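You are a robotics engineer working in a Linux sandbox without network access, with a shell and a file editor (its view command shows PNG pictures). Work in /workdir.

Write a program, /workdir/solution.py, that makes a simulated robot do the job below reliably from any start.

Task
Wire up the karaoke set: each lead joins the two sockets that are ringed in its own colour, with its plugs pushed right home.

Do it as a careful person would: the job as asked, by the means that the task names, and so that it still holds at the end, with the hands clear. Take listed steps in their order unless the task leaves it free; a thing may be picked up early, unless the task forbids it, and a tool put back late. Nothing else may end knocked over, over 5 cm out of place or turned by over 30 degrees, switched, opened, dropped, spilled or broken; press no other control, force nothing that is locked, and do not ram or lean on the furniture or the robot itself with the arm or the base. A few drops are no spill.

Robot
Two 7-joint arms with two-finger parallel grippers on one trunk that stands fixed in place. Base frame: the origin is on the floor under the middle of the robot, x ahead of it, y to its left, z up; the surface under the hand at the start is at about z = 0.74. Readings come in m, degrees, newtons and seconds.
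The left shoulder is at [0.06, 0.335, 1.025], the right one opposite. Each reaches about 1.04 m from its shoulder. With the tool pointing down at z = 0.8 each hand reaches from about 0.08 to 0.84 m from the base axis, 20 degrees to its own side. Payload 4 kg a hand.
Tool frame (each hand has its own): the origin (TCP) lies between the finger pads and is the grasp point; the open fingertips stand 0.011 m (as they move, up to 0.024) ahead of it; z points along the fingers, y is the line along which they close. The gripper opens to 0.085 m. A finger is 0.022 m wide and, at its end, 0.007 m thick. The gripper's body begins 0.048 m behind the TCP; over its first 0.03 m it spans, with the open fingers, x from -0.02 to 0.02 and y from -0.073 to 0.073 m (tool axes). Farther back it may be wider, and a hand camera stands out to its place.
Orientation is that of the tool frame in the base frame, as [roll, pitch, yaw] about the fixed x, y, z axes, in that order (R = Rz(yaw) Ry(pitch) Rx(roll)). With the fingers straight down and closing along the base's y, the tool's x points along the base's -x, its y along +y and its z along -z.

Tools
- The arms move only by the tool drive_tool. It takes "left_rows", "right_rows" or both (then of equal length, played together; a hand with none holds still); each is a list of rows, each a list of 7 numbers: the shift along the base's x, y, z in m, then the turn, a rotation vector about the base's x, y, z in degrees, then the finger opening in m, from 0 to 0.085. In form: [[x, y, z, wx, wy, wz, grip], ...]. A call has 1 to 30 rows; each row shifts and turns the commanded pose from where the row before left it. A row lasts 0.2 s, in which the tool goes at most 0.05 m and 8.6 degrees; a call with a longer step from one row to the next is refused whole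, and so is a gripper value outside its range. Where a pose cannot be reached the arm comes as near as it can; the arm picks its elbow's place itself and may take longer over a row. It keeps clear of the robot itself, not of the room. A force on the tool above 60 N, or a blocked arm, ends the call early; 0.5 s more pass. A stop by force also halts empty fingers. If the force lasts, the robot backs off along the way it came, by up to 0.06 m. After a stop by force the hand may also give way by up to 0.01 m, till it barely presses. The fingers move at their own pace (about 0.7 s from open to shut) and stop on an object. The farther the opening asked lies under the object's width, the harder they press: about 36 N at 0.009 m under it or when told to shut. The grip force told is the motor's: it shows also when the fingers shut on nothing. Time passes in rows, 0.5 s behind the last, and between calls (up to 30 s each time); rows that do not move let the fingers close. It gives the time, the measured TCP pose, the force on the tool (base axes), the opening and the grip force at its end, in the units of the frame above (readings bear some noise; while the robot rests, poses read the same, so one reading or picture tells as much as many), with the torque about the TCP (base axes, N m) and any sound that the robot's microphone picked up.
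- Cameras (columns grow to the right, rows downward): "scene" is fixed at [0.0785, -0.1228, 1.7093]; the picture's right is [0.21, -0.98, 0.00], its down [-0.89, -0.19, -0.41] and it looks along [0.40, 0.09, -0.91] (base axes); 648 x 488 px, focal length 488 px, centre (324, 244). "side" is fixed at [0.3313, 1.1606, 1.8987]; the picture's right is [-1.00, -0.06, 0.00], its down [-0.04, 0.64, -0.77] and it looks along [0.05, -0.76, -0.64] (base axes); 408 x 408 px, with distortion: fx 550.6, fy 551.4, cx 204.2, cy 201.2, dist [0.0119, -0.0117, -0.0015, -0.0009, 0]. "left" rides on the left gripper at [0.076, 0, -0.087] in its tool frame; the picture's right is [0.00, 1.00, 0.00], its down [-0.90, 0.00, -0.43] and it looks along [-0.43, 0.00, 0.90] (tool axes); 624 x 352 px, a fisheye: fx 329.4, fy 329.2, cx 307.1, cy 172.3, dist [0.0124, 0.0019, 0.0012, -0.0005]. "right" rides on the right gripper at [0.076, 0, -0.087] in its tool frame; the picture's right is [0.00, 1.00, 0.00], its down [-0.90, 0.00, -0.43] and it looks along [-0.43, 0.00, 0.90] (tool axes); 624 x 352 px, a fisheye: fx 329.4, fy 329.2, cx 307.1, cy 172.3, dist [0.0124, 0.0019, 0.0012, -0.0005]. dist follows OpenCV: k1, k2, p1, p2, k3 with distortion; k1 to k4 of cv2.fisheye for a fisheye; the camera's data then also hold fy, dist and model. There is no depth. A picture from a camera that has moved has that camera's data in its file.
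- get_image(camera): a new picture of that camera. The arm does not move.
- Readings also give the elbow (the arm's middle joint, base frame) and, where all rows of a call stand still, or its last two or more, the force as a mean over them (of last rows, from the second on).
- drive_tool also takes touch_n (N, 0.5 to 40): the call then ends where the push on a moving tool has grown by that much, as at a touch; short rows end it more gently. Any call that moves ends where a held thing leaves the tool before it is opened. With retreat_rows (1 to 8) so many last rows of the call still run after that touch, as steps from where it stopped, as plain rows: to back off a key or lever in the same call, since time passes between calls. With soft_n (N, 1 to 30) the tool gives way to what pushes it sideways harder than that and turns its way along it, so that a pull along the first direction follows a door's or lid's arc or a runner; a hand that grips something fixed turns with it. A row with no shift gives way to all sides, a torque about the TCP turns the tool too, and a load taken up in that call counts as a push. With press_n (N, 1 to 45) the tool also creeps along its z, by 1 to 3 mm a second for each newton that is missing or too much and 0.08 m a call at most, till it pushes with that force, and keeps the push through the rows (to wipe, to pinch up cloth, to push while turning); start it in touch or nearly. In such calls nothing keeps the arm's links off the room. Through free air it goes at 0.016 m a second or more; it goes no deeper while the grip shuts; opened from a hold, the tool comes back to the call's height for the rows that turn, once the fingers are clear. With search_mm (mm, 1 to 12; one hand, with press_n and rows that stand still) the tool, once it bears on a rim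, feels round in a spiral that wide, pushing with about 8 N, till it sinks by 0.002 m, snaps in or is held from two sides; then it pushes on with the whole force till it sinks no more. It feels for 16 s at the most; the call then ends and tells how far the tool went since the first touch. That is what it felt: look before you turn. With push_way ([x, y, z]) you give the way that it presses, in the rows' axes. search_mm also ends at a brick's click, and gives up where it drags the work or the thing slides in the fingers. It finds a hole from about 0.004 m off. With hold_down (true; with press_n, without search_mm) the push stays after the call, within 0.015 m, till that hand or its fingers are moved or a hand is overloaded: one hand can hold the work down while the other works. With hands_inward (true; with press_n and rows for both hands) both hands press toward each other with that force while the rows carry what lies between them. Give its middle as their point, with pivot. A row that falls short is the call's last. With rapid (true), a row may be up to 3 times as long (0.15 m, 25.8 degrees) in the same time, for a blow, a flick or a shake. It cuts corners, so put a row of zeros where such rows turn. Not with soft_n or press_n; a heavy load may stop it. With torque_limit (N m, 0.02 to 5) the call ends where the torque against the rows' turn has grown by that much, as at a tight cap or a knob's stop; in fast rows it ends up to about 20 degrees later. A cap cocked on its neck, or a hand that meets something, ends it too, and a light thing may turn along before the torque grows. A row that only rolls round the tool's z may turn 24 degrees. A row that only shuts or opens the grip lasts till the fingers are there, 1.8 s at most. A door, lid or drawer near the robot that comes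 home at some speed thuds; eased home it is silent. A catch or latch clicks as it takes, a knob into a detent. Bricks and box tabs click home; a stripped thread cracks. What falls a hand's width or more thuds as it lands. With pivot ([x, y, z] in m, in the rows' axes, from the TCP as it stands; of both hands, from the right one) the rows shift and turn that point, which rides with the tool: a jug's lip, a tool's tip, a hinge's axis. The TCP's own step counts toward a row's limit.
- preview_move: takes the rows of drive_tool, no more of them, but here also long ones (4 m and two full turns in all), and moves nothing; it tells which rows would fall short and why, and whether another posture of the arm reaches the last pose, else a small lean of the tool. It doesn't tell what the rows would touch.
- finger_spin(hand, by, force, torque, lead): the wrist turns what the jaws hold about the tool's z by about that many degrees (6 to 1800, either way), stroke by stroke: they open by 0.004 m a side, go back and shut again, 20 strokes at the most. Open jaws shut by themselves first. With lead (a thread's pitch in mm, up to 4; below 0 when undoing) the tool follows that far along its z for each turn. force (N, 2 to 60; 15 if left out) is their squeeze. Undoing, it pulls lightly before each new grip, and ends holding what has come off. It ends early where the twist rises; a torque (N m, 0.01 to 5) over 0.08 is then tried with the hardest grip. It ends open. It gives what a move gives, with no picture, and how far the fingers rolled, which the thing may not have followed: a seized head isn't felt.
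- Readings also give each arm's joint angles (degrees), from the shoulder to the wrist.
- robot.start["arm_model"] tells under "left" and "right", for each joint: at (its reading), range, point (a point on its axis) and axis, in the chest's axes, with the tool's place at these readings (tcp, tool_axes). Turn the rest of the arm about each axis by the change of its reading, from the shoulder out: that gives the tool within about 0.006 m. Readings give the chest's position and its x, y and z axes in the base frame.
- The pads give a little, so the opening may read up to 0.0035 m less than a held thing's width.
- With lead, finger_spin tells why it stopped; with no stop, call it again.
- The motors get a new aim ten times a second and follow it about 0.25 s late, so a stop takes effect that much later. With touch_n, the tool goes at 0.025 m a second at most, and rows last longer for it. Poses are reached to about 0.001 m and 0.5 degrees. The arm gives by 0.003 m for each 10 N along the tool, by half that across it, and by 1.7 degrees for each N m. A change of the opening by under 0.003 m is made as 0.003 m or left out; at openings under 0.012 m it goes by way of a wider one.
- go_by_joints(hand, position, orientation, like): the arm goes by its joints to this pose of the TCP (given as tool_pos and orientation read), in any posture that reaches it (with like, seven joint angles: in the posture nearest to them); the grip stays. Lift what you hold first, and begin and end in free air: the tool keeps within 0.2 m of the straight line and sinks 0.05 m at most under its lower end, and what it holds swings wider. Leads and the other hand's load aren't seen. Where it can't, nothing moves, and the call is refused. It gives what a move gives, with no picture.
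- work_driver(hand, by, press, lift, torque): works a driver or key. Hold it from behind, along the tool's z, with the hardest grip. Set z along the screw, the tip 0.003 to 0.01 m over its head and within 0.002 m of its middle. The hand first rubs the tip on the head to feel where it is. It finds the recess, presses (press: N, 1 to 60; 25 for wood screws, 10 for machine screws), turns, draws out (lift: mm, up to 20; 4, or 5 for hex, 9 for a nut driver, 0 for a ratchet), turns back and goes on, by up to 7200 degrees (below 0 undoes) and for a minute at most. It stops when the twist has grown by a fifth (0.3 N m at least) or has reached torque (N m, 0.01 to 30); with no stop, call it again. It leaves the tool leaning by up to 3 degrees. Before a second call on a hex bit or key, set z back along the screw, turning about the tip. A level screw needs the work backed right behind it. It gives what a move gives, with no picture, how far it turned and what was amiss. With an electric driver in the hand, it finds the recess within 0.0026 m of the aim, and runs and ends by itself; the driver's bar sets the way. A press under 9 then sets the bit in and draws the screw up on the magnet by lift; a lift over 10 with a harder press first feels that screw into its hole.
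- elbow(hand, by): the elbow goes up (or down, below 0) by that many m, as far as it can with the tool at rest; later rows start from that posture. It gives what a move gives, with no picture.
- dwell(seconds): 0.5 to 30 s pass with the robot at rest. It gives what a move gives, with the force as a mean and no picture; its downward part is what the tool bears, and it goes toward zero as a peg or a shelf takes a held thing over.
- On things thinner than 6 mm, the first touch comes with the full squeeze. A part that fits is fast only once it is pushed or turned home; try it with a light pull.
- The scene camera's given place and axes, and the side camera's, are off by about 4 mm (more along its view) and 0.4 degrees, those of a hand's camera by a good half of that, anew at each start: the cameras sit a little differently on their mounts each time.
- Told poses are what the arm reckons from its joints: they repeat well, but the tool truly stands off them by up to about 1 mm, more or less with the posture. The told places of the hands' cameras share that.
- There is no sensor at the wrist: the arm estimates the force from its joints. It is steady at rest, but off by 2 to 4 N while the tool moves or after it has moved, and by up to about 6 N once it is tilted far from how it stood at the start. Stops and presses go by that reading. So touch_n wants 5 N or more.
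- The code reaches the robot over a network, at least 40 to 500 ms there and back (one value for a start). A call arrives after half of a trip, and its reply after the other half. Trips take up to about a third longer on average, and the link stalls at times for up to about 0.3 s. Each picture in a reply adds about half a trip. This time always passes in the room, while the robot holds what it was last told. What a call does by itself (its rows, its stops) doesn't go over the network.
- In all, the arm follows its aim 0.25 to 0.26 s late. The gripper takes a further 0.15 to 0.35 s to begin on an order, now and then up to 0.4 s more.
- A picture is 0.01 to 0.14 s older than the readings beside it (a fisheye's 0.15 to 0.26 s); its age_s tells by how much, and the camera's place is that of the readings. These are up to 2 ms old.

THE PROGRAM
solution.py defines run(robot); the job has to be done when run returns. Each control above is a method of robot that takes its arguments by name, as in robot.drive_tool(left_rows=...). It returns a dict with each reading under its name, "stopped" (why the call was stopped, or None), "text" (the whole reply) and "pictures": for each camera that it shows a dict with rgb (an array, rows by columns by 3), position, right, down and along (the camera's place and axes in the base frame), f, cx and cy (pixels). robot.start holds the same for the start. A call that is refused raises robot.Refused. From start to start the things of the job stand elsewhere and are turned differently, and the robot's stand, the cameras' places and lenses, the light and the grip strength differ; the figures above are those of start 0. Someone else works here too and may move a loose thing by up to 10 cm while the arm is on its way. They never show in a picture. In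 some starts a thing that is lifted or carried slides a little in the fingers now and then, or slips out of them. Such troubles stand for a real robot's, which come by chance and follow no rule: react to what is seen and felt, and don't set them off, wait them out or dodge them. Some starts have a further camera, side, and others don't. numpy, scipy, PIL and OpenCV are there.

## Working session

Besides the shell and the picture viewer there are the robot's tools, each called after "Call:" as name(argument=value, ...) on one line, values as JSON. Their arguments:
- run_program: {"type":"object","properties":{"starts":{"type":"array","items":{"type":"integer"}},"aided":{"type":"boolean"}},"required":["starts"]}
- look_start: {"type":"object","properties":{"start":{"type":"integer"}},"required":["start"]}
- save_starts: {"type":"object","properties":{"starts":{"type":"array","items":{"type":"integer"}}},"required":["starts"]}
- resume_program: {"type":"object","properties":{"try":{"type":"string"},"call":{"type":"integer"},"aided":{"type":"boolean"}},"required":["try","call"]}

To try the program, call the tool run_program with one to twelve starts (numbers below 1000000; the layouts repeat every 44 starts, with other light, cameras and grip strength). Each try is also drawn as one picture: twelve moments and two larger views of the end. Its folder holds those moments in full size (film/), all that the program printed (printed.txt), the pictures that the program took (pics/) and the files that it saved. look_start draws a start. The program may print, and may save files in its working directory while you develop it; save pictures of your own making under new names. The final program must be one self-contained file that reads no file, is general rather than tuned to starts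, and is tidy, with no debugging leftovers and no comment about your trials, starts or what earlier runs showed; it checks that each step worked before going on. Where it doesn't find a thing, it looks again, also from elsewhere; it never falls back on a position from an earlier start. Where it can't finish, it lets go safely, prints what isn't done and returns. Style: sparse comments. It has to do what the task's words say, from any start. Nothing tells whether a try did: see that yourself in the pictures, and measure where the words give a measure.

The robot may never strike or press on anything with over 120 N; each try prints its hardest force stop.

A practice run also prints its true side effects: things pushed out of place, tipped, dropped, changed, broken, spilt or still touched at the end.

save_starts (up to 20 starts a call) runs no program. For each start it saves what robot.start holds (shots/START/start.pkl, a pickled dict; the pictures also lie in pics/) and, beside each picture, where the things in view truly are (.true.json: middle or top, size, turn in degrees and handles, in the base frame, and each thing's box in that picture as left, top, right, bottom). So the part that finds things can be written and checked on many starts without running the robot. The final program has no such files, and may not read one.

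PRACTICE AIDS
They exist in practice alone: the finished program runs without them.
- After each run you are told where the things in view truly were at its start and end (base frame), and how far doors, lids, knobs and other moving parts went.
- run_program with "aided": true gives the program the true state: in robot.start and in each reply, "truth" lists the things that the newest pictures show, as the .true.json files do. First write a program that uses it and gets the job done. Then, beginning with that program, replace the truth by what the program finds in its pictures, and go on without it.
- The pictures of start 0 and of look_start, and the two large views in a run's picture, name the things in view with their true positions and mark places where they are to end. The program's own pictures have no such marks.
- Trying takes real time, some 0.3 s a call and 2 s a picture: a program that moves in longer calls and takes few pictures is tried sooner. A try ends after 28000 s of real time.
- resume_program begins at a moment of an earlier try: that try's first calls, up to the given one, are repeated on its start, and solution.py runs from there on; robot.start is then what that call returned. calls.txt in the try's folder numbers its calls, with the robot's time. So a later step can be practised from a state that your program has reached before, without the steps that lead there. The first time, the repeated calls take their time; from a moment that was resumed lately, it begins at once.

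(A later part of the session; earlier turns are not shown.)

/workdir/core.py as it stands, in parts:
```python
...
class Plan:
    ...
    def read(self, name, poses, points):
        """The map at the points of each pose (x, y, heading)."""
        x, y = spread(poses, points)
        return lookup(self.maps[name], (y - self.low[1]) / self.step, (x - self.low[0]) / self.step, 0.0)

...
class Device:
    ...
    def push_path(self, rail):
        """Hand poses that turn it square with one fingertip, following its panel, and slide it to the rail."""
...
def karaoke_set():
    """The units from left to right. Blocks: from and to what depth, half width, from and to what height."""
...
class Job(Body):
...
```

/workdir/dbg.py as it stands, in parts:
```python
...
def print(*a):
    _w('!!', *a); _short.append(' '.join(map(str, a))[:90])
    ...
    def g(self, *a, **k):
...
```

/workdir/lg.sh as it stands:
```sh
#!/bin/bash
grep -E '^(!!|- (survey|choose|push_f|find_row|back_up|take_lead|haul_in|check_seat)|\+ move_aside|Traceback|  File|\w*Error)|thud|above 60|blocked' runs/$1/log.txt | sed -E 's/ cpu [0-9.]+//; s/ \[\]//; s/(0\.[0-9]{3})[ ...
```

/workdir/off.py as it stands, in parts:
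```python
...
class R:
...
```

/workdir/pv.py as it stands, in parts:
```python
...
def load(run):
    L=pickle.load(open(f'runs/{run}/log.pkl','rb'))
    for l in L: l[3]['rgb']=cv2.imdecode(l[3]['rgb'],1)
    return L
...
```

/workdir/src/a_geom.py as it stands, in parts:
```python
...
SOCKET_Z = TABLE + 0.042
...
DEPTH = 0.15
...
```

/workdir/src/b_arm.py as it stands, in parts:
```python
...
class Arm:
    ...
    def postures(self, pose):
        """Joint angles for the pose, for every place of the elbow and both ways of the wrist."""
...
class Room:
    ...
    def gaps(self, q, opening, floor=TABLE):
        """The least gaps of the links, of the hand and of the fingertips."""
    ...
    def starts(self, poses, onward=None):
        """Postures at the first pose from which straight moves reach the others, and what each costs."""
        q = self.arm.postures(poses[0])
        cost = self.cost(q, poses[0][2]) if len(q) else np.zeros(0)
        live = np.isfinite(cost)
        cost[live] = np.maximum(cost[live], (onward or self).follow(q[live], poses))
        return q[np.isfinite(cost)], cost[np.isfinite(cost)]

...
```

View /workdir/v/m.png

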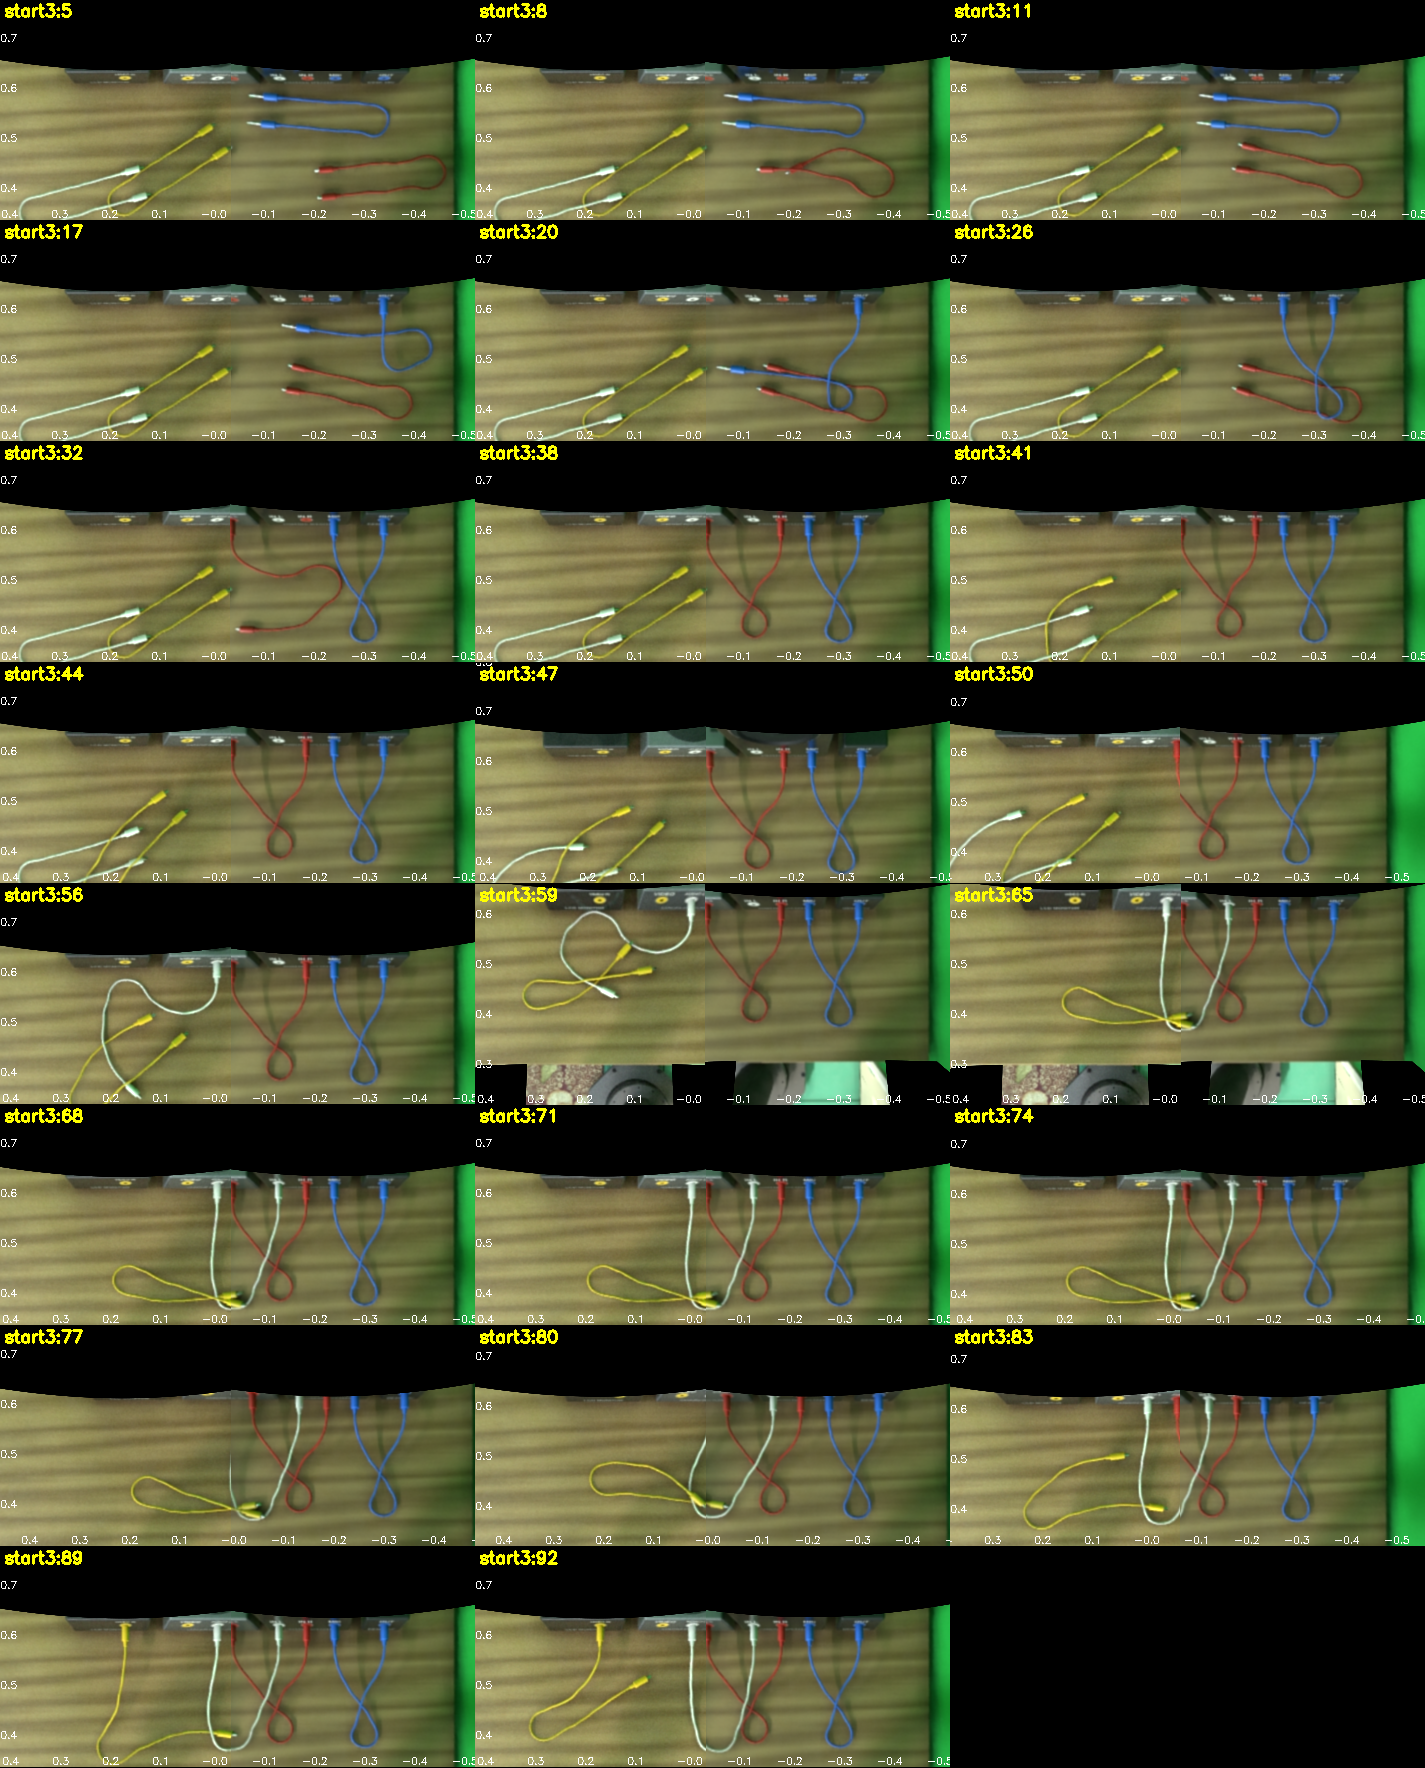

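Call:
run_program(starts=[4,5,7,8,10,12], aided=true)

```text
start 4: the program ran to its end; ended at 325 s after 100 calls; force stops 0; side effects: none; picture: runs/020_start4/film.png
truly, at the start (base frame, m): yellow lead middle [0.467, 0.074, 0.743]; yellow plug middle [0.49, -0.065, 0.746], turned 21.0 degrees; yellow plug middle [0.542, -0.045, 0.746], turned 21.0 degrees; white lead middle [0.337, 0.071, 0.743]; white plug middle [0.355, -0.068, 0.746], turned 19.0 degrees; white plug middle [0.408, -0.05, 0.746], turned 19.0 degrees; red lead middle [0.378, -0.366, 0.743]; red plug middle [0.332, -0.243, 0.746], turned 2.0 degrees; red plug middle [0.382, -0.219, 0.746], turned 8.0 degrees; blue lead middle [0.429, -0.333, 0.744]; blue plug middle [0.486, -0.193, 0.747], turned -32.0 degrees; blue plug middle [0.532, -0.226, 0.747], turned -30.0 degrees; powered speaker middle [0.667, -0.244, 0.865], turned -91.0 degrees; desk microphone middle [0.646, -0.409, 0.876], turned -109.0 degrees; small screen middle [0.663, 0.144, 0.853], turned -89.0 degrees
truly, at the end (base frame, m): yellow lead middle [0.467, 0.074, 0.743]; yellow plug middle [0.49, -0.065, 0.746], turned 21.0 degrees; yellow plug middle [0.542, -0.045, 0.746], turned 21.0 degrees; white lead middle [0.337, 0.071, 0.743]; white plug middle [0.355, -0.068, 0.746], turned 19.0 degrees; white plug middle [0.408, -0.05, 0.746], turned 19.0 degrees; red lead middle [0.378, -0.366, 0.743]; red plug middle [0.332, -0.243, 0.746], turned 2.0 degrees; red plug middle [0.382, -0.219, 0.746], turned 8.0 degrees; blue lead middle [0.429, -0.333, 0.744]; blue plug middle [0.486, -0.193, 0.747], turned -32.0 degrees; blue plug middle [0.532, -0.226, 0.747], turned -30.0 degrees; powered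 speaker middle [0.667, -0.244, 0.865], turned -91.0 degrees; desk microphone middle [0.646, -0.409, 0.876], turned -109.0 degrees; small screen middle [0.686, 0.143, 0.853], turned -90.0 degrees
the right arm finds no free way | the right arm finds no free way | the right arm finds no free way | the right arm finds no free way | the right arm finds no free way | the right arm finds no free way | the right arm finds no free way | the right arm finds no free way | the right arm finds no free way | the right arm finds no free way | the right arm finds no free way | the right arm finds no free way | the right arm finds no free way | the right arm finds no free way | the right arm finds no free way | the right arm finds no free way | Not done: the yellow socket of the screen is still empty. | Not done: the yellow socket of the player is still empty. | Not done: the white socket of the pl cpu 11

start 5: the program ran to its end; ended at 1031 s after 527 calls; force stops 0; side effects: none; picture: runs/020_start5/film.png
truly, at the start (base frame, m): yellow lead middle [0.617, 0.16, 0.743]; yellow plug middle [0.584, 0.023, 0.746], turned -2.0 degrees; yellow plug middle [0.639, 0.021, 0.746], turned -2.0 degrees; white lead middle [0.457, 0.124, 0.743]; white plug middle [0.476, -0.015, 0.746], turned 19.0 degrees; white plug middle [0.528, 0.003, 0.746], turned 19.0 degrees; red lead middle [0.506, -0.354, 0.743]; red plug middle [0.528, -0.215, 0.746], turned -20.0 degrees; red plug middle [0.579, -0.234, 0.747], turned -20.0 degrees; blue lead middle [0.581, -0.224, 0.743]; blue plug middle [0.525, -0.082, 0.747], turned 5.0 degrees; blue plug middle [0.579, -0.077, 0.747], turned 5.0 degrees; small screen middle [0.784, 0.2, 0.853], turned -89.0 degrees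; powered speaker middle [0.785, -0.195, 0.865], turned -90.0 degrees; desk microphone middle [0.77, -0.365, 0.876], turned -104.0 degrees; disc player middle [0.785, 0.0, 0.777], turned -90.0 degrees
truly, at the end (base frame, m): yellow lead middle [0.477, 0.413, 0.744]; yellow plug middle [0.519, 0.286, 0.747], turned 26.0 degrees; yellow plug middle [0.505, 0.277, 0.747], turned 11.0 degrees; white lead middle [0.564, -0.066, 0.759]; white plug middle [0.697, -0.142, 0.782], turned 89.0 degrees; white plug middle [0.697, 0.001, 0.782], turned 90.0 degrees; red lead middle [0.573, -0.162, 0.758]; red plug middle [0.697, -0.055, 0.781], turned -89.0 degrees; red plug middle [0.696, -0.194, 0.781], turned -90.0 degrees; blue lead middle [0.565, -0.293, 0.758]; blue plug middle [0.707, -0.246, 0.782], turned -90.0 degrees; blue plug middle [0.707, -0.373, 0.782], turned -90.0 degrees; powered speaker middle [0.786, -0.194, 0.865], turned -90.0 degrees; small screen middle [0.784, 0.2, 0.853], turned -89.0 degrees; desk microphone middle [0.786, -0.373, 0.876], turned -90.0 degrees
the red socket of the player is not where it was | the fingers did not get the yellow plug alone | the fingers did not get the yellow plug alone | the fingers did not get the yellow plug alone | the fingers did not get the yellow plug alone | the fingers did not get the yellow plug alone | the fingers did not get the yellow plug alone | the fingers did not get the yellow plug alone | the fingers did not get the yellow plug alone | Not done: the yellow socket of the screen is still empty. | Not done: the yellow socket of the player is still empty. cpu 52

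start 7: the program ran to its end; ended at 586 s after 326 calls; force stops 0; side effects: none; picture: runs/020_start7/film.png
truly, at the start (base frame, m): yellow lead middle [0.579, 0.198, 0.743]; yellow plug middle [0.54, 0.062, 0.746], turned -6.0 degrees; yellow plug middle [0.596, 0.059, 0.746], turned -2.0 degrees; white lead middle [0.479, 0.187, 0.743]; white plug middle [0.395, 0.071, 0.746], turned -28.0 degrees; white plug middle [0.447, 0.052, 0.746], turned -21.0 degrees; red lead middle [0.514, -0.148, 0.743]; red plug middle [0.532, -0.009, 0.746], turned -19.0 degrees; red plug middle [0.584, -0.026, 0.746], turned -19.0 degrees; blue lead middle [0.581, -0.292, 0.743]; blue plug middle [0.563, -0.148, 0.747], turned 6.0 degrees; blue plug middle [0.618, -0.143, 0.747], turned 6.0 degrees; small screen middle [0.731, 0.2, 0.853], turned -87.0 degrees; powered speaker middle [0.735, -0.195, 0.865], turned -90.0 degrees; disc player middle [0.735, 0.0, 0.777], turned -90.0 degrees; desk microphone middle [0.681, -0.362, 0.876], turned -112.0 degrees
truly, at the end (base frame, m): yellow lead middle [0.521, 0.121, 0.76]; yellow plug middle [0.646, 0.17, 0.782], turned 91.0 degrees; yellow plug middle [0.646, 0.056, 0.782], turned 90.0 degrees; white lead middle [0.524, -0.071, 0.761]; white plug middle [0.646, 0.0, 0.782], turned 91.0 degrees; white plug middle [0.646, -0.144, 0.782], turned 90.0 degrees; red lead middle [0.514, -0.131, 0.757]; red plug middle [0.645, -0.055, 0.782], turned -89.0 degrees; red plug middle [0.647, -0.196, 0.781], turned -90.0 degrees; blue lead middle [0.524, -0.322, 0.758]; blue plug middle [0.656, -0.37, 0.782], turned -90.0 degrees; blue plug middle [0.656, -0.248, 0.782], turned -90.0 degrees; powered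 speaker middle [0.736, -0.196, 0.865], turned -90.0 degrees; small screen middle [0.736, 0.2, 0.853], turned -90.0 degrees; desk microphone middle [0.736, -0.37, 0.876], turned -90.0 degrees
 cpu 26

start 8: the program ran to its end; ended at 764 s after 415 calls; force stops 6, the hardest at 60 N; side effects: none; picture: runs/020_start8/film.png
truly, at the start (base frame, m): yellow lead middle [0.581, 0.143, 0.743]; yellow plug middle [0.589, 0.002, 0.746], turned 15.0 degrees; yellow plug middle [0.643, 0.016, 0.746], turned 15.0 degrees; white lead middle [0.466, 0.116, 0.743]; white plug middle [0.483, -0.024, 0.746], turned 18.0 degrees; white plug middle [0.535, -0.006, 0.746], turned 18.0 degrees; red lead middle [0.447, -0.349, 0.743]; red plug middle [0.441, -0.208, 0.746], turned -9.0 degrees; red plug middle [0.495, -0.217, 0.746], turned -9.0 degrees; blue lead middle [0.635, -0.398, 0.743]; blue plug middle [0.61, -0.261, 0.747], turned 16.0 degrees; blue plug middle [0.663, -0.246, 0.747], turned 16.0 degrees; powered speaker middle [0.785, -0.245, 0.865], turned -90.0 degrees; desk microphone middle [0.737, -0.406, 0.876], turned -110.0 degrees
truly, at the end (base frame, m): yellow lead middle [0.561, 0.063, 0.757]; yellow plug middle [0.696, 0.005, 0.781], turned 90.0 degrees; yellow plug middle [0.695, 0.11, 0.781], turned 91.0 degrees; white lead middle [0.568, -0.15, 0.758]; white plug middle [0.696, -0.215, 0.781], turned 90.0 degrees; white plug middle [0.696, -0.05, 0.781], turned 91.0 degrees; red lead middle [0.579, -0.183, 0.757]; red plug middle [0.697, -0.266, 0.782], turned -91.0 degrees; red plug middle [0.696, -0.106, 0.782], turned -89.0 degrees; blue lead middle [0.573, -0.383, 0.757]; blue plug middle [0.706, -0.414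, 0.782], turned -91.0 degrees; blue plug middle [0.707, -0.319, 0.782], turned -90.0 degrees; powered speaker middle [0.786, -0.267, 0.865], turned -90.0 degrees; desk microphone middle [0.786, -0.414, 0.876], turned -90.0 degrees
the red socket of the player is not where it was | behind False | the plug did not go home in the white socket of the speaker | the white socket of the speaker is not where it was cpu 28

start 10: the program ran to its end; ended at 1131 s after 532 calls; force stops 0; side effects: none; picture: runs/020_start10/film.png
truly, at the start (base frame, m): yellow lead middle [0.631, 0.108, 0.743]; yellow plug middle [0.571, -0.016, 0.746], turned -17.0 degrees; yellow plug middle [0.624, -0.032, 0.746], turned -17.0 degrees; white lead middle [0.602, 0.207, 0.743]; white plug middle [0.539, 0.082, 0.746], turned -15.0 degrees; white plug middle [0.592, 0.067, 0.746], turned -15.0 degrees; red lead middle [0.555, -0.331, 0.743]; red plug middle [0.454, -0.233, 0.746], turned 35.0 degrees; red plug middle [0.5, -0.202, 0.746], turned 35.0 degrees; blue lead middle [0.623, -0.427, 0.744]; blue plug middle [0.607, -0.277, 0.748], turned -3.0 degrees; blue plug middle [0.662, -0.281, 0.747], turned -5.0 degrees; powered speaker middle [0.785, -0.245, 0.865], turned -90.0 degrees; desk microphone middle [0.765, -0.406, 0.876], turned -101.0 degrees; small screen middle [0.766, 0.147, 0.853], turned -90.0 degrees
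truly, at the end (base frame, m): yellow lead middle [0.578, 0.069, 0.758]; yellow plug middle [0.696, 0.116, 0.782], turned 89.0 degrees; yellow plug middle [0.697, 0.003, 0.782], turned 90.0 degrees; white lead middle [0.575, -0.118, 0.758]; white plug middle [0.696, -0.052, 0.781], turned 90.0 degrees; white plug middle [0.696, -0.193, 0.781], turned 90.0 degrees; red lead middle [0.575, -0.182, 0.757]; red plug middle [0.697, -0.245, 0.782], turned -91.0 degrees; red plug middle [0.696, -0.107, 0.781], turned -89.0 degrees; blue lead middle [0.571, -0.355, 0.759]; blue plug middle [0.707, -0.409, 0.782], turned -90.0 degrees; blue plug middle [0.706, -0.297, 0.782], turned -90.0 degrees; powered speaker middle [0.786, -0.245, 0.865], turned -90.0 degrees; desk microphone middle [0.786, -0.409, 0.876], turned -90.0 degrees
no loose red plug is in sight | no loose red plug is in sight | behind True cpu 49

start 12: the program ran to its end; ended at 740 s after 424 calls; force stops 0; side effects: none; picture: runs/020_start12/film.png
truly, at the start (base frame, m): yellow lead middle [0.472, 0.185, 0.743]; yellow plug middle [0.521, 0.054, 0.747], turned 32.0 degrees; yellow plug middle [0.568, 0.081, 0.747], turned 29.0 degrees; white lead middle [0.517, 0.124, 0.743]; white plug middle [0.497, -0.014, 0.746], turned 3.0 degrees; white plug middle [0.552, -0.013, 0.746], turned 2.0 degrees; red lead middle [0.569, -0.354, 0.743]; red plug middle [0.482, -0.243, 0.746], turned 27.0 degrees; red plug middle [0.531, -0.219, 0.746], turned 27.0 degrees; blue lead middle [0.606, -0.276, 0.744]; blue plug middle [0.571, -0.14, 0.747], turned 17.0 degrees; blue plug middle [0.624, -0.125, 0.747], turned 17.0 degrees; powered speaker middle [0.735, -0.195, 0.865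], turned -90.0 degrees; desk microphone middle [0.711, -0.354, 0.876], turned -103.0 degrees; small screen middle [0.735, 0.19, 0.853], turned -90.0 degrees
truly, at the end (base frame, m): yellow lead middle [0.58, 0.072, 0.767]; yellow plug middle [0.643, 0.145, 0.782], turned 98.0 degrees; yellow plug middle [0.646, 0.055, 0.782], turned -90.0 degrees; white lead middle [0.523, -0.03, 0.759]; white plug middle [0.646, -0.142, 0.781], turned 88.0 degrees; white plug middle [0.646, 0.0, 0.782], turned 89.0 degrees; red lead middle [0.514, -0.129, 0.757]; red plug middle [0.646, -0.056, 0.781], turned -90.0 degrees; red plug middle [0.646, -0.194, 0.781], turned -91.0 degrees; blue lead middle [0.525, -0.306, 0.758]; blue plug middle [0.656, -0.357, 0.782], turned -90.0 degrees; blue plug middle [0.657, -0.247, 0.782], turned -90.0 degrees; powered speaker middle [0.736, -0.195, 0.865], turned -90.0 degrees; small screen middle [0.73, 0.183, 0.853], turned -85.0 degrees; desk microphone middle [0.736, -0.357, 0.876], turned -90.0 degrees
 cpu 38
```

```bash
cd /workdir; head -60 runs/020_start4/log.txt | cut -c1-200 | tail -42; echo; grep -n -B6 -A3 'above 60' runs/020_start8/log.txt | cut -c1-210 | head -70
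```

```text
14 back_up l dr t 47.9 [0.5743, 0.1437, 0.7733] [179.8, -40.0, 0.2] F [-3.8, -0.2, 0.7] g 0.0853 0.2   
15 back_up l dr t 50.1 [0.5949, 0.1435, 0.7729] [179.8, -39.3, 0.1] F [-2.3, 0.4, 0.4] g 0.0853 0.4  stopped in row 8 (left hand): the force on the tool changed by as much as was asked; the commanded 
16 back_up l dr t 51.5 [0.555, 0.1433, 0.8235] [-180.0, -40.0, 0.0] F [-0.1, -0.4, 0.7] g 0.0853 0.1   
17 back_up l go t 53.5 [0.5377, 0.1434, 0.8653] [-179.6, -52.4, -0.5] F [1.4, -1.7, 1.2] g 0.0853 0.0 ([26, 38, -17, 134, -49, -53, 18], 2.2)  
18 back_up PIC 3 left
+ sight [_ <screen [0.6149, 0.1435] h0.0> 0.0700]
- sight 1 [<screen [0.609, 0.1432] h0.4>] cpu 0.0  
- back_up None [<screen [0.609, 0.1432] h0.0>] cpu 0.7  
19  l go t 58.0 [0.4923, -0.0513, 0.9637] [153.0, -27.9, -2.6] F [2.1, -0.1, 1.6] g 0.0853 0.0 ([31, 22, -8, 110, -23, 12, -7], 2.3)  
20  l go t 62.1 [0.4226, 0.1212, 1.137] [-179.9, -13.4, 0.0] F [0.3, 1.6, 1.9] g 0.0853 0.0 ([37, 6, 2, 85, 8, 78, -36], 1.6)  
+ back_up [<speaker [0.5921, -0.2408] h-0.6>]
21 back_up r go t 66.4 [0.5322, -0.0421, 1.0335] [-135.0, -21.6, -15.8] F [-2.9, -1.2, 1.5] g 0.0853 0.1 ([-26, 24, -56, 113, -28, 12, -1], 1.0)  
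22 back_up r go t 70.5 [0.5192, -0.2146, 0.8649] [-179.9, -52.4, -20.0] F [-3.2, 1.7, 0.2] g 0.0853 0.1 ([33, 37, -11, 134, -69, -54, 14], 1.0)  
23 back_up PIC 4 right
+ sight [_ <speaker [0.5921, -0.2408] h-0.6> 0.0700]
- sight 3 [<speaker [0.5925, -0.2415] h-0.5>] cpu 0.1  
!! the right arm finds no free way
+ let_go []
- let_go None [] cpu 0.0  
24  r go t 75.0 [0.5369, -0.0487, 1.0398] [-134.5, -22.7, -17.3] F [-1.9, -0.2, -0.5] g 0.0853 0.1 ([-27, 23, -57, 113, -29, 11, -1], 0.3)  
25  r go t 79.0 [0.4223, -0.2986, 1.1366] [180.0, -13.6, 0.0] F [-1.1, 1.0, 1.1] g 0.0853 0.0 ([-86, 10, -103, 93, 14, 76, -18], 1.7)  
+ back_up [<speaker [0.5925, -0.2415] h-0.5>]
26 back_up r go t 83.4 [0.5323, -0.0434, 1.0341] [-134.9, -21.7, -16.2] F [-2.3, -0.5, 1.2] g 0.0853 0.2 ([-26, 24, -56, 113, -27, 11, -2], 0.5)  
27 back_up r go t 87.5 [0.5202, -0.2156, 0.865] [179.6, -52.5, -19.7] F [-2.5, 1.7, 0.0] g 0.0853 0.1 ([33, 37, -10, 133, -70, -54, 15], 0.7)  
28 back_up PIC 5 right
+ sight [_ <speaker [0.5925, -0.2415] h-0.5> 0.0700]
- sight 3 [<speaker [0.5924, -0.2414] h-0.5>] cpu 0.1  
!! the right arm finds no free way
+ let_go []
- let_go None [] cpu 0.0  
29  r go t 91.7 [0.5151, -0.0653, 1.0027] [-137.0, -21.7, -18.1] F [-3.0, -1.1, 0.0] g 0.0853 0.0 ([-28, 23, -57, 120, -33, 6, 3], 5.9)  
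30  r go t 95.5 [0.4082, -0.2984, 1.0679] [179.8, -13.5, 0.0] F [-0.7, 0.3, 0.3] g 0.0853 0.1 ([-88, 12, -105, 106, 17, 64, -22], 2.4)  
+ back_up [<speaker [0.5924, -0.2414] h-0.5>]
31 back_up r go t 99.5 [0.5093, -0.0595, 0.9966] [-137.2, -20.5, -17.2] F [-2.6, -1.0, 1.7] g 0.0853 0.1 ([-27, 24, -57, 120, -26, 6, -4], 0.5)  
32 back_up r go t 103.3 [0.5199, -0.2145, 0.8651] [179.8, -52.6, -19.9] F [-2.1, 1.6, -0.4] g 0.0853 0.1 ([33, 37, -11, 133, -70, -54, 15], 1.0)  
33 back_up PIC 6 right
+ sight [_ <speaker [0.5924, -0.2414] h-0.5> 0.0700]
- sight 3 [<speaker [0.5924, -0.2414] h-0.5>] cpu 0.1  
!! the right arm finds no free way
+ let_go []
- let_go None [] cpu 0.0  
34  r go t 107.5 [0.515, -0.0646, 1.0042] [-136.8, -21.7, -18.6] F [-3.3, -0.3, -0.6] g 0.0853 0.0 ([-28, 23, -57, 120, -29, 5, -1], 2.1)  
```

```bash
cd /workdir; ./lg.sh 020_start8 | grep -v survey | cut -c1-150; grep -n 'stopped' runs/020_start8/log.txt | grep -v 'as much as' | cut -c1-260
```

```text
- find_row None ('[<screen [.712, .142] h-.2> <player [.711, -.047] h-.0> <speaker [.710, -.241] h.1> <microphone [.667, -.377] h-19.7>]', 'wall', np.
- back_up None [<microphone [.711, -.409] h.0>]  
- choose None  
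- choose [right 25 <b@microphone [.711, -.409]> -24]  
- check_seat -.000 [<b@microphone [.710, -.412]>]  
- choose [right 25 <b@speaker [.710, -.295]> 24]  
- check_seat -.001 [<b@speaker [.710, -.296]>]  
- choose [right 45 <red@speaker [.71, -.242]> 0]  
- check_seat .000 [<red@speaker [.711, -.244]>]  
- choose [right 25 <red@player [.711, -.102]> 0]  
!! the red socket of the player is not where it was
- back_up None [<player [.711, -.048] h.0>]  
- choose [right 45 <red@player [.711, -.103]> 0]  
- check_seat .000 [<red@player [.711, -.104]>]  
- choose [left 45 <w@player [.711, -.049]> 0]  
- check_seat .001 [<w@player [.712, -.049]>]  
- choose [left 45 <w@speaker [.711, -.190]> 0]  
- push_from_behind False [<w@speaker [.713, -.191]>]  
- check_seat None [<w@speaker [.713, -.191]>]  
!! the plug did not go home in the w socket of the speaker
- choose [right 52 <w@speaker [.713, -.191]> 0]  
!! the w socket of the speaker is not where it was
- back_up None [<speaker [.711, -.268] h.0>]  
- choose [right 52 <w@speaker [.711, -.214]> 0]  
- check_seat .000 [<w@speaker [.710, -.214]>]  
- choose [left 45 <y@screen [.712, .112]> 0]  
- check_seat .000 [<y@screen [.711, .112]>]  
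- choose [left 45 <y@player [.712, .005]> 0]  
- check_seat .001 [<y@player [.712, .005]>]  
331:231 plug_in>push l dr t 452.2 [0.6865, -0.1916, 0.7997] [179.8, -45.1, 0.0] F [1.2, 2.1, -0.7] g 0.0127 37.9  stopped in row 2 (left hand): the force on the tool passed its limit at 60 N (the readings are from after the stop); the commanded pose is now the
340:240 plug_in>push l dr t 463.8 [0.6867, -0.1938, 0.8002] [-179.9, -44.6, -0.1] F [-1.4, 3.8, 1.2] g 0.0127 37.5  stopped in row 2 (left hand): the force on the tool passed its limit at 60 N (the readings are from after the stop); the commanded pose is now t
348:248 plug_in>push l dr t 474.0 [0.6866, -0.1921, 0.8007] [179.8, -44.3, -0.2] F [-1.0, 2.5, 1.1] g 0.0127 37.9  stopped in row 2 (left hand): the force on the tool passed its limit at 60 N (the readings are from after the stop); the commanded pose is now th
356:256 plug_in>push l dr t 483.5 [0.6866, -0.193, 0.8005] [179.8, -44.6, 0.1] F [-0.1, 1.6, -0.5] g 0.0127 37.9  stopped in row 1 (left hand): the force on the tool passed its limit at 60 N (the readings are from after the stop); the commanded pose is now the
524:373 plug_in>push l dr t 694.6 [0.6865, 0.1123, 0.7991] [180.0, -44.7, 0.1] F [0.6, 1.3, 0.2] g 0.0127 37.9  stopped in row 2 (left hand): the force on the tool passed its limit at 60 N (the readings are from after the stop); the commanded pose is now the m
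531:380 plug_in>push l dr t 703.0 [0.6863, 0.1115, 0.7989] [-179.7, -44.5, -0.2] F [1.1, 1.5, 1.1] g 0.0127 37.8  stopped in row 1 (left hand): the force on the tool passed its limit at 60 N (the readings are from after the stop); the commanded pose is now the
```

```bash
cd /workdir; grep 'find_row None' runs/020_start4/log.txt; python - <<'E'
from off import *
r=R(); r.start=pickle.load(open('shots/4/start.pkl','rb')); j=Job(r)
D=karaoke_set()
for d,(x,y,h) in zip(D,[(.609,.143,0),(.61,-.05,0),(.5925,-.2415,-.5),(.575,-.385,-19)]):
    d.place=np.array([x,y,SOCKET_Z]); d.heading=h
j.devices=D;j.face=.61;j.wall=-.537;j.middle=-.05
j.read['left_joint angles']=[37, 6, 2, 85, 8, 78, -36]
for d in D[2:]:
  for t in (25,35,45,55,65):
    d.push_tilt=t; poses=d.push_path(j.face+DEPTH)
    room=j.room('right'); on=j.room('right',d)
    q=room.arm.postures(poses[0])
    print(d.name,t,len(q),room.starts(poses,on)[1].min(initial=99),[np.round(g.max(),3) for g in room.gaps(q,poses[0][2])] if len(q) else '',[np.round(g.max(),3) for g in on.gaps(room.arm.postures(poses[-1]),poses[0][2])] if len(room.arm.postures(poses[-1])) else '')
E
```

```text
- find_row None [] cpu 2.5 ('[<screen [0.5869, 0.1453] h0.7> <player [0.6097, -0.0486] h0.0> <speaker [0.5921, -0.2408] h-0.6> <microphone [0.5763, -0.3828] h-18.8>]', 'wall', np.float64(-0.536), 'edge', 0.15) 
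speaker 25 62 99.0 [np.float64(0.08), np.float64(-0.004), np.float64(0.037)] [np.float64(0.098), np.float64(0.039), np.float64(0.023)]
speaker 35 60 0.05471878512078893 [np.float64(0.108), np.float64(0.02), np.float64(0.039)] [np.float64(0.116), np.float64(0.042), np.float64(0.023)]
speaker 45 60 1.0179256260230556 [np.float64(0.133), np.float64(0.044), np.float64(0.039)] [np.float64(0.117), np.float64(0.043), np.float64(0.023)]
speaker 55 0 99.0  [np.float64(0.092), np.float64(0.037), np.float64(0.022)]
speaker 65 0 99.0  [np.float64(0.063), np.float64(0.015), np.float64(0.021)]
microphone 25 62 0.6749034349587181 [np.float64(0.105), np.float64(0.027), np.float64(0.043)] [np.float64(0.064), np.float64(0.027), np.float64(0.023)]
microphone 35 60 0.19271156219688967 [np.float64(0.131), np.float64(0.051), np.float64(0.044)] [np.float64(0.064), np.float64(0.029), np.float64(0.023)]
microphone 45 0 99.0  [np.float64(0.064), np.float64(0.031), np.float64(0.023)]
microphone 55 0 99.0  [np.float64(0.064), np.float64(0.033), np.float64(0.023)]
microphone 65 0 99.0  [np.float64(0.063), np.float64(0.015), np.float64(0.021)]
```

```bash
cd /workdir; sed -n '320,372p;517,540p' runs/020_start8/log.txt | cut -c1-135
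```

```text
220 plug_in>push l dr t 438.8 [0.6721, -0.1912, 0.8008] [-179.7, -44.8, 0.0] F [0.4, 1.7, 1.0] g 0.0127 37.7   
221 plug_in>push l dr t 440.0 [0.6752, -0.1907, 0.8011] [-179.6, -44.9, -0.5] F [1.1, 1.6, 1.2] g 0.0127 37.9   
222 plug_in>push l dr t 441.2 [0.6768, -0.1919, 0.8017] [179.7, -44.8, 0.5] F [-0.4, 2.0, 1.2] g 0.0127 37.7   
223 plug_in>push l dr t 442.4 [0.6781, -0.1921, 0.8015] [179.7, -44.7, 0.5] F [-3.7, 2.7, 2.2] g 0.0127 37.7   
224 plug_in>push l dr t 443.6 [0.6793, -0.1918, 0.8012] [-179.9, -45.0, -0.3] F [-6.9, 3.6, 3.9] g 0.0127 37.8   
225 plug_in>push l dr t 444.8 [0.6806, -0.1921, 0.8018] [-179.8, -44.3, 0.2] F [-10.6, 4.5, 4.5] g 0.0127 37.9   
226 plug_in>push l dr t 446.1 [0.6812, -0.1921, 0.7999] [-179.9, -44.6, 0.2] F [-13.5, 4.3, 5.2] g 0.0127 37.4   
227 plug_in>push l dr t 447.3 [0.6815, -0.192, 0.7997] [-179.8, -44.5, 0.1] F [-17.0, 5.1, 4.3] g 0.0127 38.0   
228 plug_in>push l dr t 448.6 [0.6819, -0.192, 0.7995] [180.0, -44.4, -0.1] F [-20.5, 6.4, 4.3] g 0.0127 37.8   
229 plug_in>push l dr t 449.8 [0.6824, -0.192, 0.7995] [-179.9, -44.2, -0.2] F [-23.7, 6.4, 3.0] g 0.0127 37.7   
230 plug_in>push l dr t 451.1 [0.6841, -0.1919, 0.7991] [179.7, -45.0, 0.3] F [-24.5, 5.5, 2.0] g 0.0127 37.8   
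231 plug_in>push l dr t 452.2 [0.6865, -0.1916, 0.7997] [179.8, -45.1, 0.0] F [1.2, 2.1, -0.7] g 0.0127 37.9  stopped in row 2 (left ha
232 plug_in>push l dr t 453.5 [0.6865, -0.1919, 0.7999] [-179.7, -44.6, 0.0] F [-4.4, 3.0, 0.0] g 0.0127 38.0   
233 plug_in>push l dr t 454.7 [0.6866, -0.1918, 0.8] [-179.9, -44.4, 0.1] F [-7.6, 3.2, 0.1] g 0.0127 38.2   
234 plug_in>push l dr t 455.9 [0.6866, -0.1917, 0.7999] [179.9, -44.6, 0.1] F [-13.1, 4.3, 0.4] g 0.0127 37.5   
235 plug_in>push l dr t 457.1 [0.6866, -0.1919, 0.7999] [-180.0, -44.6, 0.1] F [-18.2, 7.0, 1.4] g 0.0127 38.0   
236 plug_in>push l dr t 458.4 [0.6866, -0.1921, 0.8] [-179.4, -44.5, -0.4] F [-18.2, 5.3, 0.1] g 0.0127 38.3   
237 plug_in>push l dr t 459.6 [0.6867, -0.1929, 0.7999] [180.0, -44.8, 0.2] F [-20.1, 4.5, -1.3] g 0.0127 37.7   
238 plug_in>push l dr t 460.8 [0.6867, -0.1933, 0.8] [179.8, -44.6, 0.1] F [-19.7, 3.4, -9.8] g 0.0127 38.0   
239 plug_in>push l dr t 462.0 [0.6868, -0.1934, 0.8002] [179.6, -44.4, 0.4] F [-35.5, 6.2, 0.2] g 0.0127 37.0   
240 plug_in>push l dr t 463.8 [0.6867, -0.1938, 0.8002] [-179.9, -44.6, -0.1] F [-1.4, 3.8, 1.2] g 0.0127 37.5  stopped in row 2 (left 
241 plug_in>push l dr t 465.1 [0.6867, -0.1937, 0.8001] [-180.0, -44.8, -0.1] F [-5.6, 2.2, 1.7] g 0.0127 38.2   
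242 plug_in>push l dr t 466.3 [0.6867, -0.1936, 0.8002] [179.9, -44.6, -0.3] F [-7.8, 0.7, 0.5] g 0.0127 37.5   
243 plug_in>push l dr t 467.5 [0.6868, -0.1938, 0.8002] [179.8, -44.4, 0.4] F [-10.6, -0.6, -0.3] g 0.0127 37.6   
244 plug_in>push l dr t 468.7 [0.6868, -0.1935, 0.8002] [179.8, -44.5, -0.1] F [-13.4, -1.9, -0.8] g 0.0127 37.9   
245 plug_in>push l dr t 469.9 [0.6867, -0.1935, 0.8001] [-179.8, -44.8, 0.0] F [-18.9, -2.6, -0.1] g 0.0127 38.1   
246 plug_in>push l dr t 471.2 [0.6867, -0.193, 0.8002] [-179.8, -44.7, -0.1] F [-22.9, -0.9, -1.6] g 0.0127 38.0   
247 plug_in>push l dr t 472.4 [0.6866, -0.1925, 0.8003] [179.7, -44.5, 0.2] F [-18.9, -4.5, -7.2] g 0.0127 37.6   
248 plug_in>push l dr t 474.0 [0.6866, -0.1921, 0.8007] [179.8, -44.3, -0.2] F [-1.0, 2.5, 1.1] g 0.0127 37.9  stopped in row 2 (left h
249 plug_in>push l dr t 475.2 [0.6866, -0.1925, 0.8006] [-179.7, -44.6, 0.0] F [-5.9, 3.4, 1.9] g 0.0127 37.4   
250 plug_in>push l dr t 476.4 [0.6866, -0.1925, 0.8006] [180.0, -44.5, 0.1] F [-10.4, 3.9, 2.8] g 0.0127 37.2   
251 plug_in>push l dr t 477.6 [0.6866, -0.1925, 0.8005] [-179.9, -44.6, -0.1] F [-26.2, 5.1, 12.8] g 0.0127 38.1   
252 plug_in>push l dr t 478.9 [0.6866, -0.1925, 0.8004] [179.6, -44.9, 0.3] F [-16.9, 3.4, 3.0] g 0.0127 37.5   
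253 plug_in>push l dr t 480.1 [0.6867, -0.1926, 0.8006] [179.8, -44.4, 0.1] F [-18.9, 2.4, 1.2] g 0.0127 37.9   
254 plug_in>push l dr t 481.3 [0.6866, -0.1928, 0.8004] [-179.6, -44.9, -0.3] F [-23.0, 3.4, 1.8] g 0.0127 37.5   
255 plug_in>push l dr t 482.5 [0.6867, -0.1929, 0.8005] [179.9, -44.6, 0.1] F [-28.1, 5.0, 3.6] g 0.0127 38.2   
256 plug_in>push l dr t 483.5 [0.6866, -0.193, 0.8005] [179.8, -44.6, 0.1] F [-0.1, 1.6, -0.5] g 0.0127 37.9  stopped in row 1 (left ha
257 plug_in>push l dr t 484.7 [0.6867, -0.1931, 0.8004] [-179.6, -44.6, 0.0] F [-4.1, 2.4, 0.9] g 0.0127 37.6   
258 plug_in>push l dr t 485.9 [0.6868, -0.1929, 0.8004] [179.8, -44.5, 0.1] F [-8.1, 2.2, -0.2] g 0.0127 38.0   
259 plug_in>push l dr t 487.2 [0.6868, -0.1929, 0.8004] [179.7, -44.5, 0.3] F [-13.5, 1.8, 0.8] g 0.0127 37.6   
260 plug_in>push l dr t 488.4 [0.6179, -0.2299, 0.7981] [178.7, -40.7, -0.8] F [6.0, 6.1, 18.5] g 0.0136 37.7   
- push False [] cpu 0.1  
+ push_from_behind [left <white@speaker [0.7131, -0.1912]> _ 0]
261 plug_in>push_from_behind l dr t 491.1 [0.6176, -0.2298, 0.7981] [178.2, -40.4, 0.0] F [1.1, 3.5, -0.3] g 0.0239 0.5   
262 plug_in>push_from_behind l dr t 493.1 [0.6399, -0.1944, 0.7673] [-178.3, -43.2, -2.9] F [-2.0, -0.4, 0.8] g 0.0244 0.9   
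263 plug_in>push_from_behind l dr t 495.1 [0.641, -0.1896, 0.7678] [-178.1, -43.0, -2.6] F [-2.9, 4.6, 2.1] g 0.0125 37.8   
+ push [left [_ _ 0.0000] _ 48]
264 plug_in>push_from_behind>push l dr t 496.3 [0.6464, -0.1926, 0.7901] [179.8, -44.9, 0.2] F [-1.8, 3.4, -2.9] g 0.0125 37.7   
265 plug_in>push_from_behind>push l dr t 497.5 [0.6487, -0.1923, 0.7913] [-179.9, -44.6, -0.1] F [-2.6, 2.4, -3.0] g 0.0125 37.5   
266 plug_in>push_from_behind>push l dr t 498.7 [0.6528, -0.1913, 0.7923] [180.0, -44.8, 0.0] F [-2.4, 1.6, -0.9] g 0.0125 37.9   
267 plug_in>push_from_behind>push l dr t 500.0 [0.6559, -0.1915, 0.7925] [179.5, -45.1, 0.8] F [-2.4, 1.8, 1.0] g 0.0125 38.1   
268 plug_in>push_from_behind>push l dr t 501.2 [0.6591, -0.191, 0.7924] [-179.5, -45.2, -0.5] F [-2.1, 1.5, 1.7] g 0.0125 38.3   
269 plug_in>push_from_behind>push l dr t 502.4 [0.662, -0.192, 0.7912] [179.9, -44.8, 0.3] F [-2.2, 2.5, 3.7] g 0.0125 38.2   
366 plug_in>push l dr t 686.2 [0.6806, 0.1117, 0.8] [179.9, -44.8, -0.2] F [-12.3, 0.1, 4.0] g 0.0127 37.6   
367 plug_in>push l dr t 687.4 [0.6809, 0.1117, 0.7997] [179.9, -44.4, -0.2] F [-16.2, -0.1, 4.5] g 0.0127 37.7   
368 plug_in>push l dr t 688.6 [0.681, 0.1116, 0.7991] [-179.8, -44.8, -0.4] F [-20.8, 1.9, 4.9] g 0.0127 38.0   
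369 plug_in>push l dr t 689.9 [0.6822, 0.1117, 0.7987] [180.0, -44.8, -0.4] F [-24.6, 1.0, 4.3] g 0.0127 37.7   
370 plug_in>push l dr t 691.1 [0.6848, 0.1121, 0.7987] [180.0, -44.8, 0.1] F [-23.6, 2.4, 1.6] g 0.0127 37.7   
371 plug_in>push l dr t 692.3 [0.6864, 0.1121, 0.7992] [179.9, -45.0, 0.0] F [-27.7, 1.1, 2.9] g 0.0127 37.5   
372 plug_in>push l dr t 693.5 [0.6865, 0.1121, 0.7991] [-179.9, -44.9, 0.0] F [-25.9, 2.2, -0.2] g 0.0127 37.6   
373 plug_in>push l dr t 694.6 [0.6865, 0.1123, 0.7991] [180.0, -44.7, 0.1] F [0.6, 1.3, 0.2] g 0.0127 37.9  stopped in row 2 (left hand
374 plug_in>push l dr t 695.9 [0.6864, 0.1123, 0.799] [-179.8, -44.9, -0.5] F [-4.9, 3.4, 1.8] g 0.0127 38.4   
375 plug_in>push l dr t 697.1 [0.6866, 0.1121, 0.7992] [180.0, -44.5, 0.2] F [-9.6, 4.0, 2.7] g 0.0127 37.6   
376 plug_in>push l dr t 698.3 [0.6865, 0.1122, 0.799] [-179.6, -44.8, -0.4] F [-14.4, 5.4, 3.0] g 0.0127 37.7   
377 plug_in>push l dr t 699.5 [0.6865, 0.1122, 0.7991] [179.7, -44.5, -0.2] F [-20.0, 6.2, 3.5] g 0.0127 37.5   
378 plug_in>push l dr t 700.8 [0.6865, 0.1117, 0.799] [-179.9, -44.7, -0.2] F [-18.5, 5.6, -2.9] g 0.0127 37.5   
379 plug_in>push l dr t 702.0 [0.6864, 0.1115, 0.799] [-179.8, -44.5, -0.2] F [-24.9, 6.5, 0.7] g 0.0127 37.6   ['heard: snap']
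380 plug_in>push l dr t 703.0 [0.6863, 0.1115, 0.7989] [-179.7, -44.5, -0.2] F [1.1, 1.5, 1.1] g 0.0127 37.8  stopped in row 1 (left ha
- push True [] cpu 0.0  
+ check_seat [left <yellow@screen [0.7111, 0.112]>]
381 plug_in>check_seat l dr t 704.8 [0.6869, 0.1113, 0.7981] [-179.7, -44.5, -0.2] F [1.5, 2.2, 0.0] g 0.0295 0.2   
382 plug_in>check_seat l dr t 706.8 [0.6567, 0.1114, 0.8582] [-179.8, -44.5, -0.2] F [2.4, 1.4, 0.0] g 0.0295 0.0   
383 plug_in>check_seat l dr t 709.0 [0.6568, 0.1113, 0.8586] [-179.7, -44.5, -0.2] F [2.2, 1.1, 0.1] g 0.0848 0.1   
384 plug_in>check_seat PIC 64 left
- check_seat 0.0003 [<yellow@screen [0.7111, 0.112]>] cpu 0.0  
- plug_in None [<yellow@screen [0.7111, 0.112]>] cpu 0.2  
+ survey [_]
```

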